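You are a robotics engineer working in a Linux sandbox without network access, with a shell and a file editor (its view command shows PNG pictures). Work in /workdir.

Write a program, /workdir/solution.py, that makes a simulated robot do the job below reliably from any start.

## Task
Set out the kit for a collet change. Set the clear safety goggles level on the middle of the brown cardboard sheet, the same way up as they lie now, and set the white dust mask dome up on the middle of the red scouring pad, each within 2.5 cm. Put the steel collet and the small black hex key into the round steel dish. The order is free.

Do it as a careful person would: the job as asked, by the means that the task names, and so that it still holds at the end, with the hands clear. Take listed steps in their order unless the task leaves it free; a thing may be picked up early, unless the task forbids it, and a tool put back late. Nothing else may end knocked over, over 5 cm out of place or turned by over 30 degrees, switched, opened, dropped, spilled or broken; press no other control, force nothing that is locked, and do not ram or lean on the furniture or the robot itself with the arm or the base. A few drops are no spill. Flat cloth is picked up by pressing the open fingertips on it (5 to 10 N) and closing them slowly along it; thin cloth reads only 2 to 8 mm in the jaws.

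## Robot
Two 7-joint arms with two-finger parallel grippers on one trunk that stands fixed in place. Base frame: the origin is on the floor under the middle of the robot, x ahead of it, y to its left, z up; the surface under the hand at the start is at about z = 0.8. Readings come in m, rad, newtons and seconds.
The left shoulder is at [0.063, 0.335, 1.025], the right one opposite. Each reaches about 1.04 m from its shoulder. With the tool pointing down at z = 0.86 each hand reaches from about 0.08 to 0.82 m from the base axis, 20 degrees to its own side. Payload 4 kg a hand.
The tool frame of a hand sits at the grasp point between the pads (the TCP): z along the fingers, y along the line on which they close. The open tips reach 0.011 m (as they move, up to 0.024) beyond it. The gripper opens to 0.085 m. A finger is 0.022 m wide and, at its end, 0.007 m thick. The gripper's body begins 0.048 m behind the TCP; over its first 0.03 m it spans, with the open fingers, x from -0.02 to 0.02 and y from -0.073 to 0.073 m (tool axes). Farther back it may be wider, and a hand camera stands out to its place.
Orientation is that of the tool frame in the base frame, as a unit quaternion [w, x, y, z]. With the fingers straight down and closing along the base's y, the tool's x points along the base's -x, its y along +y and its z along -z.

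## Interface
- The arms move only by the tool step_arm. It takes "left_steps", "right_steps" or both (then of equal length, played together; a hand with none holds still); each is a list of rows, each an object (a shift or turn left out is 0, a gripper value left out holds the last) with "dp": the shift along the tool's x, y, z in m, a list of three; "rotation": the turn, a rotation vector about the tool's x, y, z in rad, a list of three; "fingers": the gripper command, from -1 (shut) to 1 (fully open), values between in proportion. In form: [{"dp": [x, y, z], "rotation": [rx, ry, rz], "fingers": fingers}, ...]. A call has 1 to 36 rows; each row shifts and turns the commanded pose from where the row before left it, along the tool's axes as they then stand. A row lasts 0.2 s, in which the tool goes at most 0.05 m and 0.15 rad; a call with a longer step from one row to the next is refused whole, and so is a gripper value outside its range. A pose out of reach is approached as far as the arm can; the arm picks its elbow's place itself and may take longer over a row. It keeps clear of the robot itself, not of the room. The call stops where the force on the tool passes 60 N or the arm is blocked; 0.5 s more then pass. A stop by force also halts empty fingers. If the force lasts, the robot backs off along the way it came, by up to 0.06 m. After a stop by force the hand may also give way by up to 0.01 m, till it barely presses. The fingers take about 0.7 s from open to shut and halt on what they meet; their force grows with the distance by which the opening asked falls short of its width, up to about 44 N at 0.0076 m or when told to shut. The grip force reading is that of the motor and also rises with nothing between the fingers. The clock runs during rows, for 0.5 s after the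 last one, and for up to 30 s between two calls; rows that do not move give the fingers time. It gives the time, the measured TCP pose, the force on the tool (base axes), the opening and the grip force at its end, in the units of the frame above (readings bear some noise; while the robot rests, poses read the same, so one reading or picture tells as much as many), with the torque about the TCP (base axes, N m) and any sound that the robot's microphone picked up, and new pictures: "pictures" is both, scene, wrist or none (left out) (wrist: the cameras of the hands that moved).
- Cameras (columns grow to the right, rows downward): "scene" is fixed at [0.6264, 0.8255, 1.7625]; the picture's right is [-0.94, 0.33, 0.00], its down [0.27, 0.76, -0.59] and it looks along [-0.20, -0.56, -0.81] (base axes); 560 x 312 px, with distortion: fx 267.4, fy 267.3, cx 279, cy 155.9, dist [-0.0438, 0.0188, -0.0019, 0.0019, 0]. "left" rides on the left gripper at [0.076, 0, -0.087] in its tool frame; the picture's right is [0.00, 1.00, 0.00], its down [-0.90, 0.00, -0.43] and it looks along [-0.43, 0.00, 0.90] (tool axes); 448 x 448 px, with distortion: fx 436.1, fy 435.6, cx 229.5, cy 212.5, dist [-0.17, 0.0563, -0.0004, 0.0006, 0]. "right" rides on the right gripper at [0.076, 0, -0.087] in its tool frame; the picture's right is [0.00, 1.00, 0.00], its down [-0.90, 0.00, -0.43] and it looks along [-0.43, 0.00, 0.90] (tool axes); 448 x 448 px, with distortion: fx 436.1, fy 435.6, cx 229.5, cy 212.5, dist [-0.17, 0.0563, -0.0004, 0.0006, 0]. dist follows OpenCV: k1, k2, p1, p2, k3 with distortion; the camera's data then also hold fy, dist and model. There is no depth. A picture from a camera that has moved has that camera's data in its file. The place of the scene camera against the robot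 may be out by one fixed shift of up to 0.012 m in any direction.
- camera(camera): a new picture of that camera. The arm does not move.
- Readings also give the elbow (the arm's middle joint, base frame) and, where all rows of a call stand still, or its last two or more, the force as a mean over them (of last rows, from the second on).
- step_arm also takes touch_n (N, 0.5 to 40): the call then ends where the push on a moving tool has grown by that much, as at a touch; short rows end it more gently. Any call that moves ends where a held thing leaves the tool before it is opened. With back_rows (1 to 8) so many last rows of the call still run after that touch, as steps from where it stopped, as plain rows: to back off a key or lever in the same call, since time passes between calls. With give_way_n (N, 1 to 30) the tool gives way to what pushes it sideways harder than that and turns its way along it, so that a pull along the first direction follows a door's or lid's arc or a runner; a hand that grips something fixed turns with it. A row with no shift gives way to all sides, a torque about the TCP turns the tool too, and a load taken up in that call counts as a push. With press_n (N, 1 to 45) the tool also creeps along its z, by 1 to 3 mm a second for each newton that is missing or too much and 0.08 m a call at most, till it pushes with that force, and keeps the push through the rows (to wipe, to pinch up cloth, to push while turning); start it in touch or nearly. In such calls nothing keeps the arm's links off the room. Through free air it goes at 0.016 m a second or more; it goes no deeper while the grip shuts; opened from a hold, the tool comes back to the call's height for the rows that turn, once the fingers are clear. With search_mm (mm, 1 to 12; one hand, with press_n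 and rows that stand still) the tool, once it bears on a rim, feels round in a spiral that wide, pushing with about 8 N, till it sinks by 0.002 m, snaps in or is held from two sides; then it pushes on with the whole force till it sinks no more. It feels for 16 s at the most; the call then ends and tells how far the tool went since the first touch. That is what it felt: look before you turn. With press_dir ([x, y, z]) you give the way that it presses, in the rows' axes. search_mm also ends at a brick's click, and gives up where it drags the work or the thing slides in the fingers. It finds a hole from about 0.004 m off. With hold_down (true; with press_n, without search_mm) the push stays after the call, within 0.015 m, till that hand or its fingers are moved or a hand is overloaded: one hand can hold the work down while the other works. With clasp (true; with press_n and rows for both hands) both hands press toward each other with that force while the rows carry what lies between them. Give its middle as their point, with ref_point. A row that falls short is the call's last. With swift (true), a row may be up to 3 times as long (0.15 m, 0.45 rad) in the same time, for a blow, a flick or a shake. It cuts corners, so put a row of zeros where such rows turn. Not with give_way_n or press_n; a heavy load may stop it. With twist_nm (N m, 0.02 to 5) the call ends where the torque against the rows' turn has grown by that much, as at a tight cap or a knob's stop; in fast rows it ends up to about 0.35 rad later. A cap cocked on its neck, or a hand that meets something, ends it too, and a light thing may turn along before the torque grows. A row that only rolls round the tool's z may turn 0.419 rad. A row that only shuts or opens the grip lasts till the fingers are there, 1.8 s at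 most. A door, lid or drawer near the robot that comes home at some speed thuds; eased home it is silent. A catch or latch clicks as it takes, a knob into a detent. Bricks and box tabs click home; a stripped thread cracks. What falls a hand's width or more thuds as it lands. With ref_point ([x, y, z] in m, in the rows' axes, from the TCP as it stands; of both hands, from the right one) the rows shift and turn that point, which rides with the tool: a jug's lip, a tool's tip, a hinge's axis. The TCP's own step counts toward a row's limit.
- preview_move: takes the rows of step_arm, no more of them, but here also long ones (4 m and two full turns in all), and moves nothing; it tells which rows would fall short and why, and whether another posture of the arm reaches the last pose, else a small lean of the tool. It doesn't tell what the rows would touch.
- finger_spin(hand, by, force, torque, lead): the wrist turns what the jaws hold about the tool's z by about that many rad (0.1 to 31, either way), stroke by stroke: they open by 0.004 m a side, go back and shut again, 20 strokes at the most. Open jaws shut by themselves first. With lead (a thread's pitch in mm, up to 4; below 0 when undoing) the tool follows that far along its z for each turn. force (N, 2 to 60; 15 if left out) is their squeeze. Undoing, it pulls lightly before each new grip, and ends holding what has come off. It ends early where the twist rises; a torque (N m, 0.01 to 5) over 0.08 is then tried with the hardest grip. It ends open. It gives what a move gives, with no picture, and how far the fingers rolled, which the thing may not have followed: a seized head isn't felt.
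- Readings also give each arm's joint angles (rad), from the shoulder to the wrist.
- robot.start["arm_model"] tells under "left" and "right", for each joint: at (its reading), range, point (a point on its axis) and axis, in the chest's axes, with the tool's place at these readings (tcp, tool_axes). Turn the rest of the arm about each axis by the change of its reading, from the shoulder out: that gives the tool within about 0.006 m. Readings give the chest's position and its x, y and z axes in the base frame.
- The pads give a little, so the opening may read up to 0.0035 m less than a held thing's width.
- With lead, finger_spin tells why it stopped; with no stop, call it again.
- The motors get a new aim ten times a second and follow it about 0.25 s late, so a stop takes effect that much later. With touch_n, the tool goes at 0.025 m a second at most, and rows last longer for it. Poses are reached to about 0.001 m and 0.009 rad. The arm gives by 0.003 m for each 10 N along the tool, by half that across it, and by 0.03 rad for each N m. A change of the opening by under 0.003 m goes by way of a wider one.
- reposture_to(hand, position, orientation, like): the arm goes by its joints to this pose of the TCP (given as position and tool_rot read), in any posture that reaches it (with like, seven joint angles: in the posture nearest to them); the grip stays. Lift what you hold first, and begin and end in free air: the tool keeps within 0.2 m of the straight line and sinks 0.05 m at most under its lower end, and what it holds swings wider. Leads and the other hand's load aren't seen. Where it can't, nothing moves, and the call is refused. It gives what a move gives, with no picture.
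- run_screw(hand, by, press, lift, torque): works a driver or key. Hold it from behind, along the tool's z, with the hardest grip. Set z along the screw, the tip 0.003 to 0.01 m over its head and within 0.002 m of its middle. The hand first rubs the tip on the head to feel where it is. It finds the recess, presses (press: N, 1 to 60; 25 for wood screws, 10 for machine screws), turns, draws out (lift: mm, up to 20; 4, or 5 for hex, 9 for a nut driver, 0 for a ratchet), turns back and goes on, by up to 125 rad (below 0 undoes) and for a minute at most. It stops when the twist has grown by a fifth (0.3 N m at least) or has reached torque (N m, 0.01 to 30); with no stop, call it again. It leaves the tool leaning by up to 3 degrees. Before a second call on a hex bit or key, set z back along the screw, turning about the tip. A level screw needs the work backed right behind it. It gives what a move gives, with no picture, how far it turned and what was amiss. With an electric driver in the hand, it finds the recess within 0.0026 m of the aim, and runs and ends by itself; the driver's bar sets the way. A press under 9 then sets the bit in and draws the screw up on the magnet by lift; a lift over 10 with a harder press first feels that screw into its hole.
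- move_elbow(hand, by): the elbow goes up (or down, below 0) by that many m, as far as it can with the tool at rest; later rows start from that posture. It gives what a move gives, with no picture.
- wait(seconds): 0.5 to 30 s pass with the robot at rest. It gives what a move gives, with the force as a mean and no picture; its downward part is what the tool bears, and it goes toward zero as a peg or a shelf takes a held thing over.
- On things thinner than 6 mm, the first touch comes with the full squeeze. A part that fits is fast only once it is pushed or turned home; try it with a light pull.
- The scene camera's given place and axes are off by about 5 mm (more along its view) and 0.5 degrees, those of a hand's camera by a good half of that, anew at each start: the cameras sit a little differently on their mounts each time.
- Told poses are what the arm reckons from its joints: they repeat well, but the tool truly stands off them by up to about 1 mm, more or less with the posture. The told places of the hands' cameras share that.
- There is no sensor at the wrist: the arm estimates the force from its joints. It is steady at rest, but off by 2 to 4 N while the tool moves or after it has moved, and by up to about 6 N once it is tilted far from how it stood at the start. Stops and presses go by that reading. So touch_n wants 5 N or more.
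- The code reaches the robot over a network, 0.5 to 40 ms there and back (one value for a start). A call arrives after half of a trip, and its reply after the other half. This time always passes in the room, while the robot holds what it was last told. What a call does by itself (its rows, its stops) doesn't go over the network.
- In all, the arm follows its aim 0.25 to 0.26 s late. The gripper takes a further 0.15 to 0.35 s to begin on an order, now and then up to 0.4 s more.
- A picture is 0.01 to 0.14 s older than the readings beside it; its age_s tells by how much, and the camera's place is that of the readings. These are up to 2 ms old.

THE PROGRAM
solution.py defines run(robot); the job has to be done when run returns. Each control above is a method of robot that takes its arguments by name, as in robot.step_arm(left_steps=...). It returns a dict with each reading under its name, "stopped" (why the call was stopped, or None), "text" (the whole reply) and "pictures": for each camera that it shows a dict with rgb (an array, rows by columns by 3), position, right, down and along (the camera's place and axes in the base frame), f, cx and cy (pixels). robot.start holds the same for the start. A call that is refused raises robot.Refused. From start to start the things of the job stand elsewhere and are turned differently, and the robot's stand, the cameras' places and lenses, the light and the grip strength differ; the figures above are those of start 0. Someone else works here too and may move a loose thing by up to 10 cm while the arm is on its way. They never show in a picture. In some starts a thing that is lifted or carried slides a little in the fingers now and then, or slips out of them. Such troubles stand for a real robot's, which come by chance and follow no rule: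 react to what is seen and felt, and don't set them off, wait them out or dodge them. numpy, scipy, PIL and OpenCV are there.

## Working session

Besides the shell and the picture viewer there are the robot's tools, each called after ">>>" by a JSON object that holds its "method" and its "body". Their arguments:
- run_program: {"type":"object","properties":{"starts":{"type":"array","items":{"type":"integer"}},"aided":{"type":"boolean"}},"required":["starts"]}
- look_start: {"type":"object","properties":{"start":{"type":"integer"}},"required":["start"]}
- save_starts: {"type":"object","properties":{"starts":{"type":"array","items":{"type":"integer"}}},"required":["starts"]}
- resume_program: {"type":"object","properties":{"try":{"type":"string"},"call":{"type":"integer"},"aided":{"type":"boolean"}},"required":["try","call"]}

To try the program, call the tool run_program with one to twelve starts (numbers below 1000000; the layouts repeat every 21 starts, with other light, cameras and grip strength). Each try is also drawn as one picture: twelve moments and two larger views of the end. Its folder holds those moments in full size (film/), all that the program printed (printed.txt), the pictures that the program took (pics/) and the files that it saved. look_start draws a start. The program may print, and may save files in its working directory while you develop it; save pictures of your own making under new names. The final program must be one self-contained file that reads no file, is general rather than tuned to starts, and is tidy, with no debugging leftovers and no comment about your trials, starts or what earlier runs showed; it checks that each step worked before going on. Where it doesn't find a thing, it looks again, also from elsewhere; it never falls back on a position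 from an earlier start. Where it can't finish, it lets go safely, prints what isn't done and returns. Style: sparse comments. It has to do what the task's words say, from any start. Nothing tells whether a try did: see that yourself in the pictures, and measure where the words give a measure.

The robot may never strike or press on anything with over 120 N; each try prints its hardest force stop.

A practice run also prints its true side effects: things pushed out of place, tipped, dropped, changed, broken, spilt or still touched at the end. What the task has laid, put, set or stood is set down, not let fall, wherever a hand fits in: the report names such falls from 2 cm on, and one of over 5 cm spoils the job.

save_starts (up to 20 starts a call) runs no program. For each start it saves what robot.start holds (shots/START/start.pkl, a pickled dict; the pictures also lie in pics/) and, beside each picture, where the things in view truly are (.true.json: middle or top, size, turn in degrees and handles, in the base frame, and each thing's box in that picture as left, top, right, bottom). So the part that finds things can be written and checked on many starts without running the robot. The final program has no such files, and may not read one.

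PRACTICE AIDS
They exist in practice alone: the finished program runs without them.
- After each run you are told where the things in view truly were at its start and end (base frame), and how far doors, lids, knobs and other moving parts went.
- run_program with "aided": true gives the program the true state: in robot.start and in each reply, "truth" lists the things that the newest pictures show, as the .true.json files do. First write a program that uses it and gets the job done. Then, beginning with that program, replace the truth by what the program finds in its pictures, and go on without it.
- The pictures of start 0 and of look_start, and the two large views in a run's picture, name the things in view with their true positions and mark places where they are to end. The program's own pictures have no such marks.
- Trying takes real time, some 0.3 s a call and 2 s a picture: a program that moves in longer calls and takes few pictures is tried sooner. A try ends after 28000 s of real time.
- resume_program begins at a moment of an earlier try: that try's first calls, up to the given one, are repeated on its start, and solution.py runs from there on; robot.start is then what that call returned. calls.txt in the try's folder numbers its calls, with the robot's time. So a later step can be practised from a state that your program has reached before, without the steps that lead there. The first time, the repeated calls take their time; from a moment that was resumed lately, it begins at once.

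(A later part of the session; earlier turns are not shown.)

```bash
cd /workdir/dev; ls -la; cat build.sh; cat p0_head.py; cat p2_motion.py
```

```text
total 152
drwxr-xr-x 2 agent agent  4096 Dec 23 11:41 .
drwxr-xr-x 9 agent agent  4096 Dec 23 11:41 ..
-rw-r--r-- 1 agent agent  2500 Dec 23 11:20 base.py
-rwxr-xr-x 1 agent agent   212 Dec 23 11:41 build.sh
-rw-r--r-- 1 agent agent 40715 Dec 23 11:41 clean.py
-rw-r--r-- 1 agent agent  2085 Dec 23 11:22 geo.py
-rw-r--r-- 1 agent agent  3682 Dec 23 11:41 harness.py
-rw-r--r-- 1 agent agent   723 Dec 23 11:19 list.py
-rw-r--r-- 1 agent agent  1136 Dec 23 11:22 m1.py
-rw-r--r-- 1 agent agent  2029 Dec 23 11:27 m2.py
-rw-r--r-- 1 agent agent  1575 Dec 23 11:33 m3.py
-rw-r--r-- 1 agent agent  1692 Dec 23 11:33 m4.py
-rw-r--r-- 1 agent agent   810 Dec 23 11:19 mont.py
-rw-r--r-- 1 agent agent  5115 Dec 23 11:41 p0_head.py
-rw-r--r-- 1 agent agent 13652 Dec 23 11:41 p1_vision.py
-rw-r--r-- 1 agent agent  6404 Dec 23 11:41 p2_motion.py
-rw-r--r-- 1 agent agent 15544 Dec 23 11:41 p3_job.py
-rw-r--r-- 1 agent agent   280 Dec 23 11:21 show.py
-rw-r--r-- 1 agent agent  1356 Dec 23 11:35 t1.py
-rw-r--r-- 1 agent agent  1028 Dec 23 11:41 t2.py
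-rw-r--r-- 1 agent agent   499 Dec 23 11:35 tv.py
#!/bin/bash
cd /workdir/dev; cat p0_head.py p1_vision.py p2_motion.py p3_job.py > clean.py; cat clean.py "$@" > ../solution.py; python3 -c "import clean" && python3 -m py_compile ../solution.py && wc -l clean.py
"""Set out the kit for a collet change: goggles on the cardboard, mask on the pad, key and collet in the dish."""
from functools import lru_cache
from itertools import product

import cv2
import numpy as np
from scipy.optimize import least_squares
from scipy.spatial import cKDTree
from scipy.spatial.transform import Rotation

BENCH = 0.8
OPEN = 0.085
UP = np.array([0.0, 0.0, 1.0])

# A hand's poses use axes with x ahead and z up while the fingers point down; TOOL maps them to the tool's axes.
TOOL = np.diag([-1.0, 1.0, -1.0])
EYE = np.array([-0.076, 0.0, 0.087])

SLABS = {"pad": (0.15, 0.10, 0.009), "sheet": (0.25, 0.23, 0.005), "brush": (0.095, 0.036, 0.034)}
DISH_FLOOR, DISH_RIM = (0.0395, 0.004), (0.0502, 0.041)
KEY_LONG, KEY_SHORT = 0.100, 0.026
COLLET_PROFILE = [(0.012, 0.0), (0.0143, 0.016), (0.0165, 0.033), (0.0135, 0.042)]
MASK_PROFILE = [(0.06, 0.0), (0.054, 0.025), (0.046, 0.043), (0.017, 0.063)]


# ---------------------------------------------------------------- geometry

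def heading(degrees):
    angle = np.radians(degrees)
    return np.stack([np.cos(angle), np.sin(angle), np.zeros_like(angle)], -1)


def bearing(vector):
    return np.degrees(np.arctan2(vector[1], vector[0]))


def wrap(degrees):
    return (degrees + 180) % 360 - 180


def above(place, height):
    return np.array([place[0], place[1], BENCH + height])


def apart(a, b):
    return np.hypot(a[0] - b[0], a[1] - b[1])


def lattice(*axes):
    return np.stack(np.meshgrid(*axes, indexing="ij"), -1).reshape(-1, len(axes))


def block(x, y, z, step=0.012):
    return lattice(*(np.linspace(a, b, 2 + int((b - a) / step)) for a, b in (x, y, z)))


def revolve(profile, count=20):
    return np.vstack([radius * heading(np.arange(count) * 360 / count) + z * UP for radius, z in profile])


class Pose:
    """A place with a turn about the vertical, a lean that raises its x axis and a roll about that axis, in degrees."""

    def __init__(self, at, yaw=0.0, lean=0.0, roll=0.0):
        self.at = np.array(at, float)
        self.yaw, self.lean, self.roll = self.angles = np.array([yaw, lean, roll], float)
        self.axes = Rotation.from_euler("ZYX", [yaw, -lean, roll], degrees=True).as_matrix()

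    @classmethod
    def of(cls, at, axes):
        yaw, pitch, roll = Rotation.from_matrix(axes).as_euler("ZYX", degrees=True)
        return cls(at, yaw, -pitch, roll)

    def world(self, points):
        return self.at + np.asarray(points) @ self.axes.T

    def local(self, points):
        return (points - self.at) @ self.axes

    def inverse(self):
        return Pose.of(-self.at @ self.axes, self.axes.T)

    def __matmul__(self, other):
        return Pose.of(self.world(other.at), self.axes @ other.axes)

    def moved(self, shift):
        return Pose(self.at + shift, *self.angles)

    def slid(self, shift):
        return Pose(self.world(shift), *self.angles)

    def with_yaw(self, yaw):
        return Pose(self.at, yaw, self.lean, self.roll)

    def steps_to(self, goal, step, degrees):
        shift, swing = goal.at - self.at, goal.angles - self.angles
        count = int(max(np.linalg.norm(shift) / step, np.abs(swing).sum() / degrees)) + 1
        return [Pose(self.at + t * shift, *(self.angles + t * swing)) for t in np.arange(1, count + 1) / count]


def tip_reach(opening):
    return np.interp(opening, [0, 0.025, 0.045, 0.065, OPEN], [0.0243, 0.0238, 0.0218, 0.018, 0.011])


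def finger_parts(opening):
    inner, tip = opening / 2, -tip_reach(opening)
    parts = [block((-0.011, 0.011), (inner, inner + 0.007), (tip, tip + 0.038)),
             block((-0.008, 0.008), (inner + 0.007, inner + 0.0135), (tip + 0.006, tip + 0.043), 0.009),
             block((-0.018, 0.018), (inner, inner + 0.03), (tip + 0.044, tip + 0.07), 0.02),
             block((-0.02, 0.02), (0, 0.066 + opening / 12), (0.048, 0.09), 0.025)]
    return parts + [part * [1, -1, 1] for part in parts]


@lru_cache
def hand_points(opening):
    wrist = revolve([(0.043, z) for z in np.arange(0.09, 0.24, 0.025)], 12)
    connector = block((0.04, 0.057), (-0.02, 0.02), (0.074, 0.12), 0.025)
    camera = block((-0.1, -0.064), (-0.016, 0.016), (0.076, 0.112), 0.02)
    sensor_bar = block((-0.079, -0.03), (-0.05, 0.05), (0.125, 0.16), 0.04)
    return np.vstack(finger_parts(opening) + [wrist, connector, camera, sensor_bar])


def key_points(step=0.004):
    return np.vstack([lattice(np.arange(0, KEY_LONG + 0.001, step), [0], [0]),
                      lattice([0], np.arange(-KEY_SHORT, 0, step), [0])])


def strap_curve(count=200):
    """The goggles' strap about their middle; x points from the visor to the strap."""
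    return heading(np.linspace(-104, 104, count)) * [0.0585, 0.0795, 0] + [0.0095, 0, 0.038]


SHAPES = {"key": key_points(), "collet": revolve(COLLET_PROFILE, 12), "mask": revolve(MASK_PROFILE),
          "goggles": revolve([(0.085, 0.0), (0.085, 0.038), (0.085, 0.076), (0.04, 0.0)])}
MIDDLES = {"key": (KEY_LONG / 2, 0, 0), "collet": (0, 0, 0.021), "mask": (0, 0, 0.03), "goggles": (0, 0, 0.038)}


def middle(name, pose):
    return pose.world(MIDDLES.get(name, (0, 0, 0)))


# ---------------------------------------------------------------- clearance

# Boxes from the place below the green button: console, buttons, switches, emergency stop, guard post, guard, machine.
FIXTURES = [((0.008, -0.292, -0.2), (0.1, 0.038, 0.197)),
            ((-0.008, -0.115, 0.035), (0.02, 0.015, 0.065)),
            ((-0.025, -0.265, 0.037), (0.02, -0.152, 0.068)),
            ((-0.031, -0.236, 0.114), (0.02, -0.194, 0.156)),
            ((-0.012, 0.23, -0.2), (0.04, 0.272, 0.155)),
            ((0.03, 0.12, -0.2), (0.3, 0.272, 0.155)),
            ((0.035, 0.27, -0.2), (0.3, 0.55, 0.1))]


def box_distance(points, low, high):
    beyond = np.maximum(low - points, points - high)
    return np.linalg.norm(np.maximum(beyond, 0), axis=-1) + np.minimum(beyond.max(-1), 0)


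def segment_distance(points, a, b):
    span = np.subtract(b, a)
    t = np.clip((points - a) @ span / (span @ span), 0, 1)
    return np.linalg.norm(points - a - t[..., None] * span, axis=-1)


def distance_to(name, pose, points):
    local = pose.local(points)
    section = np.stack([np.hypot(local[..., 0], local[..., 1]), local[..., 2]], -1)
    if name == "console":
        return np.min([box_distance(local, *box) for box in FIXTURES], 0)
    if name in SLABS:
        length, width, height = SLABS[name]
        return box_distance(local, (-length / 2, -width / 2, -0.1), (length / 2, width / 2, height))
    if name == "dish":
        return segment_distance(section, DISH_FLOOR, DISH_RIM) - 0.0015
    if name == "key":
        return np.minimum(*(segment_distance(local, (0, 0, 0), end)
                            for end in ((KEY_LONG, 0, 0), (0, -KEY_SHORT, 0)))) - 0.0025
    drums = {"collet": [(0.0145, 0.02), (0.0165, 0.042)], "mask": [(0.06, 0.035), (0.046, 0.056), (0.018, 0.063)],
             "goggles": [(0.088, 0.077)]}[name]
    return np.min([box_distance(section, (-1, -0.005), drum) for drum in drums], 0)


def room(things, points, snug=()):
    """The clearance of point sets as a share of the wanted margin: 1 is ample, 0 touches."""
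    share = np.ones(points.shape[:-2])
    flat = points.reshape(-1, 3)
    low, high = flat.min(0), flat.max(0)
    for name, pose in things.items():
        if name == "console" or box_distance(pose.at, low, high) < 0.19:
            margin = 0.022 if name == "console" else 0.005 if name in snug else 0.012
            share = np.minimum(share, distance_to(name, pose, points).min(-1) / margin)
    return share


# ---------------------------------------------------------------- hands

class Setback(Exception):
    """A step didn't work; the job has to look again before it goes on."""


class Hand:
    def __init__(self, robot, side):
        self.robot, self.side = robot, side
        self.sign = 1 if side == "left" else -1
        self.shoulder = np.array([0.063, 0.335 * self.sign, 1.025])
        self.pose = Pose((0, 0, 0))
        self.read(robot.start)
        self.load = np.empty((0, 3))
        self.pictures = [robot.start["pictures"][side]]
        self.shift, self.cast = np.zeros(3), np.zeros(3)

    def read(self, reply):
        w, *xyz = reply[f"{self.side}_tool_rot"]
        pose = Pose.of(reply[f"{self.side}_position"], Rotation.from_quat([*xyz, w]).as_matrix() @ TOOL)
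        self.pose = pose.with_yaw(self.pose.yaw + wrap(pose.yaw - self.pose.yaw))
        self.opening = reply[f"{self.side}_grip_width"]
        self.squeeze = reply[f"{self.side}_grasp_force"]

    def winding(self, pose):
        """Degrees that the wrist is turned from its stop, which lies where the camera faces away from the shoulder."""
        return self.sign * (pose.yaw - bearing(pose.at - self.shoulder))

    def unwound(self, pose):
        return pose.with_yaw(pose.yaw - self.sign * 360 * np.floor((self.winding(pose) + 28) / 360))

    def strain(self, pose):
        winding = self.winding(pose)
        stretch = np.linalg.norm(pose.world((0, 0, 0.31)) - self.shoulder)
        return (max(0, 10 - winding, winding - 300) / 300 + abs(pose.yaw - self.pose.yaw) / 2500
                + 10 * max(0, stretch - 0.7))

    def body(self):
        return np.vstack([hand_points(round(self.opening, 3)), self.load])

    def rows(self, path):
        rows = []
        for a, b in zip([self.pose] + path, path):
            swing = Rotation.from_matrix(a.axes.T @ b.axes).as_rotvec()
            rows.append({"dp": (TOOL @ a.local(b.at)).tolist(), "rotation": (TOOL @ swing).tolist()})
        return rows

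    def send(self, rows, **options):
        reply = self.robot.step_arm(**{f"{self.side}_steps": rows}, **options)
        self.read(reply)
        return reply["stopped"]

    def path(self, goals, step, degrees):
        return [pose for a, b in zip([self.pose, *goals], goals) for pose in a.steps_to(b, step, degrees)]

    def reaches(self, *goals):
        rows = self.rows(self.path(goals, 0.15, 40))
        return "fall short" not in self.robot.preview_move(**{f"{self.side}_steps": rows})["text"]

    def move(self, *goals, step=0.045):
        path = self.path(goals, step, 8.3)
        for start in range(0, len(path), 36):
            stopped = self.send(self.rows(path)[start:start + 36])
            if stopped:
                raise Setback(f"the {self.side} hand {stopped}")
        if np.linalg.norm(self.pose.at - goals[-1].at) > 0.008 or np.abs(self.pose.angles - goals[-1].angles).max() > 4:
            raise Setback(f"the {self.side} hand fell short")

    def feel(self, goal):
        """Go slowly to the goal or to the first touch; gives the distance that was left."""
        self.send(self.rows(self.path([goal], 0.004, 3))[:36], touch_n=6)
        return np.linalg.norm(self.pose.at - goal.at)

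    def grip(self, opening):
        self.send([{"fingers": float(np.clip(2 * opening / OPEN - 1, -1, 1))}])

    def look(self):
        picture = self.robot.camera(camera=self.side)["pictures"][self.side]
        if len(self.pictures) < 5 and self.opening > OPEN - 0.0005:
            self.pictures.append(picture)
            self.cast = colour_cast(self.pictures)
            self.shift = mounting_error(picture, self.pose, np.mean([View(p).light for p in self.pictures], 0))
        view = View(picture, self.pose.axes @ self.shift, self.cast)
        for part in finger_parts(self.opening) + [self.load] * bool(len(self.load)):
            view.hide(self.pose.world(part))
        return view
```

```bash
cd /workdir/dev; cat p1_vision.py
```

```text
# ---------------------------------------------------------------- vision

# Round edges: radius, height, brighter side (1 inside, -1 outside, 0 either), weight.
DISH_EDGES = [(DISH_FLOOR[0], 0.003, 1, 0.6), (*DISH_RIM, 0, 0.4)]
COLLET_EDGES = [(0.0135, 0.042, 1, 0.4), (0.0028, 0.042, -1, 0.4), (0.0163, 0.034, 0, 0.2)]
VALVE_EDGES = [(0.016, 0.062, 0, 1.0)]


def log_colour(rgb):
    return np.log(cv2.GaussianBlur(np.float32(rgb), (0, 0), 0.8) + 6)


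def colour_cast(pictures):
    colour = np.vstack([log_colour(picture["rgb"])[::4, ::4].reshape(-1, 3) for picture in pictures])
    tint = colour - colour.mean(1, keepdims=True)
    return np.median(tint, 0)


class View:
    def __init__(self, picture, shift=(0, 0, 0), cast=(0, 0, 0)):
        self.eye = np.asarray(picture["position"], float) + shift
        self.axes = np.array([picture["right"], picture["down"], picture["along"]], float)
        self.focal = np.float32([picture["f"], picture.get("fy", picture["f"])])
        self.centre = np.float32([picture["cx"], picture["cy"]])
        self.distortion = np.float32(picture.get("dist", np.zeros(5)))
        colour = log_colour(picture["rgb"]) - np.float32(cast)
        self.light = colour.mean(2)
        self.red = colour[..., 0] - colour[..., 1]
        self.blue = colour[..., 2] - colour[..., 1]
        self.free = np.ones_like(self.light)

    def pixels(self, points):
        local = np.float32((points - self.eye) @ self.axes.T)
        x, y = (np.clip(local[..., i] / np.maximum(local[..., 2], 1e-3), -2, 2) for i in (0, 1))
        k1, k2, p1, p2, k3 = self.distortion
        r = x * x + y * y
        gain = 1 + r * (k1 + r * (k2 + r * k3))
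        bent = [x * gain + 2 * p1 * x * y + p2 * (r + 2 * x * x), y * gain + 2 * p2 * x * y + p1 * (r + 2 * y * y)]
        return np.stack(bent, -1) * self.focal + self.centre

    def hide(self, points, margin=6):
        hull = cv2.convexHull(self.pixels(points).astype(np.int32))
        cv2.fillConvexPoly(self.free, hull, 0)
        cv2.polylines(self.free, [hull], True, 0, 2 * margin)

    def sample(self, image, points):
        """The image's values at a 2-D array of points, and whether each point is in sight."""
        values, seen = [], []
        for start in range(0, len(points), 20000):
            where = self.pixels(points[start:start + 20000])
            values.append(cv2.remap(np.float32(image), where, None, cv2.INTER_LINEAR, borderMode=cv2.BORDER_REPLICATE))
            seen.append(cv2.remap(self.free, where, None, cv2.INTER_NEAREST))
        return np.vstack(values), np.vstack(seen)

    def coloured(self, name):
        red, blue = self.red, self.blue
        return {"red": (red > 0.5) & (blue > -0.4),
                "brown": (red > 0.06) & (red < 0.4) & (blue < -0.09) & (blue > -0.5) & (red - blue > 0.22),
                "green": (red < -0.45) & (blue < -0.25),
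                "blue": (blue - red > 0.33) & (blue > 0.18)}[name]


class Patch:
    """A level grid over an area of the bench, which is given by its lowest and highest corner."""

    def __init__(self, area, step):
        x, y = (np.arange(a, max(b, a + 0.01), step) for a, b in zip(*area))
        self.step = step
        self.grid = lattice(x, y, [BENCH]).reshape(len(x), len(y), 3)

    def at(self, height):
        return self.grid + height * UP

    def colour(self, views, name, height):
        """How much of each cell has the colour, and whether any view shows the cell."""
        samples = np.array([view.sample(view.coloured(name), self.at(height)) for view in views])
        seen = samples[:, 1].sum(0)
        return samples.prod(1).sum(0) / np.maximum(seen, 1), seen > 0

    def offsets(self, reach):
        ticks = np.arange(-int(reach / self.step) - 1, int(reach / self.step) + 2) * self.step
        return lattice(ticks, ticks, [0]).reshape(len(ticks), len(ticks), 3)

    def peak(self, score):
        i, j = np.unravel_index(np.argmax(score[1:-1, 1:-1]), np.subtract(score.shape, 2))
        place = self.grid[i + 1, j + 1].copy()
        for axis, (a, b, c) in enumerate((score[i:i + 3, j + 1], score[i + 1, j:j + 3])):
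            place[axis] += self.step * np.clip((c - a) / (2 * (2 * b - a - c) + 1e-9), -0.5, 0.5)
        return float(score[i + 1, j + 1]), place


def around(place, reach):
    return place[:2] - reach, place[:2] + reach


def correlate(image, kernel):
    return cv2.filter2D(np.float32(image), -1, np.float32(kernel), borderType=cv2.BORDER_CONSTANT)


def best(results):
    return max(results, key=lambda result: result[0])


def mounting_error(picture, pose, light):
    """The hand camera's shift on its mount, from where the open fingers show in its pictures."""
    view = View(picture)
    points, outward = [], []
    for side, t in product((-1, 1), np.linspace(0.15, 0.85, 6)):
        inner = 0.04265
        points += [[-0.011, side * (inner + 0.006 * t), -0.011], [-0.011 + 0.022 * t, side * inner, -0.011],
                   [0.011, side * (inner + 0.0018 * t), -0.011 + 0.033 * t]]
        outward += [[-0.5, 0, -0.7], [0, -side, 0], [0, -side, 0]]
    shift = np.zeros(3)
    for reach, gap in ((0.012, 0.0007), (0.003, 0.0003)):
        shifts = shift + lattice(*[np.linspace(-reach, reach, 25)] * 3)
        outside, inside = (view.sample(light, pose.world(points + s * np.array(outward) - shifts[:, None]))[0]
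                           for s in (gap, -gap))
        shift = shifts[np.argmax(np.tanh((outside - inside) / 0.5).mean(1))]
    return shift + [0.0018, 0, 0]


def edge_score(view, patch, edges, level=0.0):
    total = 0
    for radius, height, brighter, weight in edges:
        light, seen = view.sample(view.light, patch.at(level + height))
        gx, gy = np.gradient(cv2.GaussianBlur(light, (0, 0), 0.7))
        scale = cv2.erode(seen, None) / np.sqrt(gx * gx + gy * gy + 0.015 ** 2)
        gx, gy = gx * scale, gy * scale
        x, y, _ = np.moveaxis(patch.offsets(radius + 0.002), -1, 0)
        ring = np.exp(-((np.hypot(x, y) - radius) / 0.0008) ** 2)
        ring, angle = ring / ring.sum(), np.arctan2(y, x)
        if brighter:
            gx, gy = -brighter * gx, -brighter * gy
        else:
            gx, gy, angle = gx * gx - gy * gy, 2 * gx * gy, 2 * angle
        agreement = correlate(gx, ring * np.cos(angle)) + correlate(gy, ring * np.sin(angle))
        total = total + weight * agreement / np.maximum(correlate(seen, ring), 0.8)
    return total


def find_console(views, area):
    """The place on the bench below the green button, which has the blue one 0.1 m to its right."""
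    patch = Patch(area, 0.002)
    green, blue = (cv2.GaussianBlur(patch.colour(views, name, 0.05)[0], (0, 0), 3) for name in ("green", "blue"))
    score, place = patch.peak(np.sqrt(green * np.roll(blue, 50, 1)))
    return score, Pose(place + [0.004, 0, 0])


def find_dish(views, area):
    patch = Patch(area, 0.001)
    score, place = best(patch.peak(edge_score(view, patch, DISH_EDGES)) for view in views)
    return score, Pose(place)


def find_mask(views, area, level=0.0):
    patch = Patch((area[0] - 0.04, area[1] + 0.04), 0.001)
    disc = np.linalg.norm(patch.offsets(0.042), axis=-1) < 0.042
    results = []
    for view in views:
        light, seen = view.sample(view.light, patch.at(level + 0.043))
        white = np.clip((light - np.percentile(view.light[view.free > 0], 35)) / 0.4, 0, 1) * seen
        dome = correlate(white, disc / disc.sum()) / np.maximum(correlate(seen, disc / disc.sum()), 0.8)
        results.append(patch.peak(edge_score(view, patch, VALVE_EDGES, level) * dome ** 2))
    score, place = best(results)
    return score, Pose(above(place, level))


def find_collet(views, area, level=0.0):
    patch = Patch((area[0] - 0.015, area[1] + 0.015), 0.001)
    score, place = best(patch.peak(edge_score(view, patch, COLLET_EDGES, level)) for view in views)
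    return score, Pose(above(place, level))


def find_slab(views, area, name, covered=None):
    """A coloured rectangle; cells near the place and radius in `covered` don't count against it."""
    length, width, height = SLABS[name]
    reach = np.hypot(length, width) / 2 + 0.015
    patch = Patch((area[0] - reach, area[1] + reach), 0.003)
    share, seen = patch.colour(views, "red" if name == "pad" else "brown", height)
    bare = seen * (1 - share)
    if covered is not None:
        bare *= np.linalg.norm(patch.grid[..., :2] - covered[0][:2], axis=-1) > covered[1]
    results = []
    for yaw in range(0, 180, 2):
        beyond = (np.abs(Pose((0, 0, 0), yaw).local(patch.offsets(reach))) - [length / 2, width / 2, 1]).max(-1)
        inside = np.clip(0.5 - beyond / patch.step, 0, 1)
        border = (beyond < 0.012) * (1 - inside)
        score = correlate(share - bare, inside / inside.sum()) - correlate(share, border / border.sum())
        results.append((*patch.peak(cv2.GaussianBlur(score, (0, 0), 0.7)), yaw))
    score, place, yaw = best(results)
    return score, Pose(place, yaw)


def find_goggles(views, area, level=0.0):
    """The goggles by their blue strap."""
    curve = strap_curve()
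    nearest = cKDTree(curve[:, :2])
    patch = Patch((area[0] - 0.085, area[1] + 0.085), 0.002)
    fine = Patch((area[0] - 0.085, area[1] + 0.085), 0.0007)
    strap = fine.grid[fine.colour(views, "blue", level + curve[0, 2])[0] > 0.3]
    if len(strap) < 100:
        return 0.0, None
    near = np.exp(-(cKDTree(strap).query(patch.grid, distance_upper_bound=0.02)[0] / 0.005) ** 2)
    results = []
    for yaw in range(0, 360, 5):
        local = Pose((0, 0, 0), yaw).local(patch.offsets(0.085))[..., :2]
        line = nearest.query(local, distance_upper_bound=0.002)[0] < 0.0015
        results.append((*patch.peak(correlate(near, line / line.sum())), yaw))
    score, place, yaw = best(results)

    def misses(x, points):
        return nearest.query(Pose(above(x, 0), 1000 * x[2]).local(points)[:, :2])[0]

    start = [place[0], place[1], yaw / 1000]
    strap = strap[misses(start, strap) < 0.012]
    if len(strap) < 100:
        return 0.0, None
    x = least_squares(misses, start, args=(strap,), diff_step=None, x_scale=0.001).x
    return score, Pose(above(x, level), 1000 * x[2])


def thin_dark(view, place):
    metre = view.focal[0] / np.linalg.norm(above(place, 0) - view.eye)
    disc = cv2.getStructuringElement(cv2.MORPH_ELLIPSE, (2 * int(0.005 * metre) + 3,) * 2)
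    depth = cv2.morphologyEx(view.light, cv2.MORPH_BLACKHAT, disc)
    return cv2.GaussianBlur(np.clip((depth - 0.12) / 0.3, 0, 1), (0, 0), 0.001 * metre) * view.free


def along_lines(view, image, starts, directions, distances):
    values, seen = view.sample(image, starts[:, None] + directions[:, None] * np.array(distances)[:, None])
    return (values * seen).mean(1)


def key_score(view, dark, bends, yaws, roll):
    """How well flat keys fit; roll 0 and 180 put the short arm right and left, 90 lets it hang out of sight."""
    long, short = heading(yaws), heading(yaws + roll - 90)
    score = along_lines(view, dark, bends, long, [0.003, 0.012, 0.022, 0.032, 0.042, 0.06, 0.07, 0.08, 0.09, 0.0975])
    score -= 0.5 * along_lines(view, dark, bends, long, [-0.012, -0.0045, 0.1025, 0.11])
    if roll == 90:
        return score + 0.15
    return score + 0.4 * along_lines(view, dark, bends, short, [0.008, 0.013, 0.018, 0.023])


def find_key(views, area, level=0.0):
    patch = Patch((area[0] - 0.02, area[1] + 0.02), 0.002)
    results = [(0.0, None)]
    for view in views:
        dark = thin_dark(view, view.eye + 0.35 * (view.eye[2] - BENCH))
        values, seen = view.sample(dark, patch.at(level + 0.002))
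        spots = patch.at(level + 0.002)[values * seen > 0.5]
        if not len(spots):
            continue
        spots = spots[::1 + len(spots) // 2500]
        bends, yaws = np.repeat(spots, 180, 0), np.tile(np.arange(0.0, 360, 2), len(spots))
        likely = np.argsort(along_lines(view, dark, bends, heading(yaws), [0.02, 0.04, 0.07, 0.092]))[-6000:]
        for roll in (0, 180, 90):
            some = likely[np.abs(wrap(yaws[likely])) < 75] if roll == 90 else likely
            if not len(some):
                continue
            i = some[np.argmax(key_score(view, dark, bends[some], yaws[some], roll))]
            ticks = np.linspace(-0.003, 0.003, 13)
            trials = lattice(ticks, ticks, [0], np.linspace(-2.5, 2.5, 11)) + [*bends[i], yaws[i]]
            scores = key_score(view, dark, trials[:, :3], trials[:, 3], roll)
            *bend, yaw = trials[np.argmax(scores)]
            results.append((scores.max() / 1.4, Pose(bend, yaw, 0, roll)))
    return best(results)


def find_leaning_key(view, dish):
    """The key with its bend on the dish's floor and its long arm on the rim."""
    ticks = np.arange(-0.038, 0.039, 0.002)
    trials = lattice(ticks, ticks, [DISH_FLOOR[1] + 0.002], np.arange(0.0, 360, 2))
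    trials = trials[np.hypot(trials[:, 0], trials[:, 1]) < DISH_FLOOR[0]]
    bends, level = trials[:, :3], heading(trials[:, 3])
    ahead = (bends * level).sum(1)
    run = np.sqrt(DISH_RIM[0] ** 2 - (bends[:, :2] ** 2).sum(1) + ahead ** 2) - ahead
    slope = np.arctan2(DISH_RIM[1] - DISH_FLOOR[1], run)[:, None]
    long = level * np.cos(slope) + UP * np.sin(slope)
    dark = thin_dark(view, dish.at)
    scores = along_lines(view, dark, dish.at + bends, long, [0.005, 0.02, 0.03, 0.04, 0.06, 0.07, 0.08, 0.09, 0.097])
    scores -= 0.2 * along_lines(view, dark, dish.at + bends, long, [-0.006, 0.104]) + (run < 0.055)
    i = np.argmax(scores)
    roll = 0 if np.cross(level[i], bends[i])[2] > 0 else 180
    return scores[i], Pose(dish.at + bends[i], trials[i, 3], np.degrees(slope[i, 0]), roll)
```

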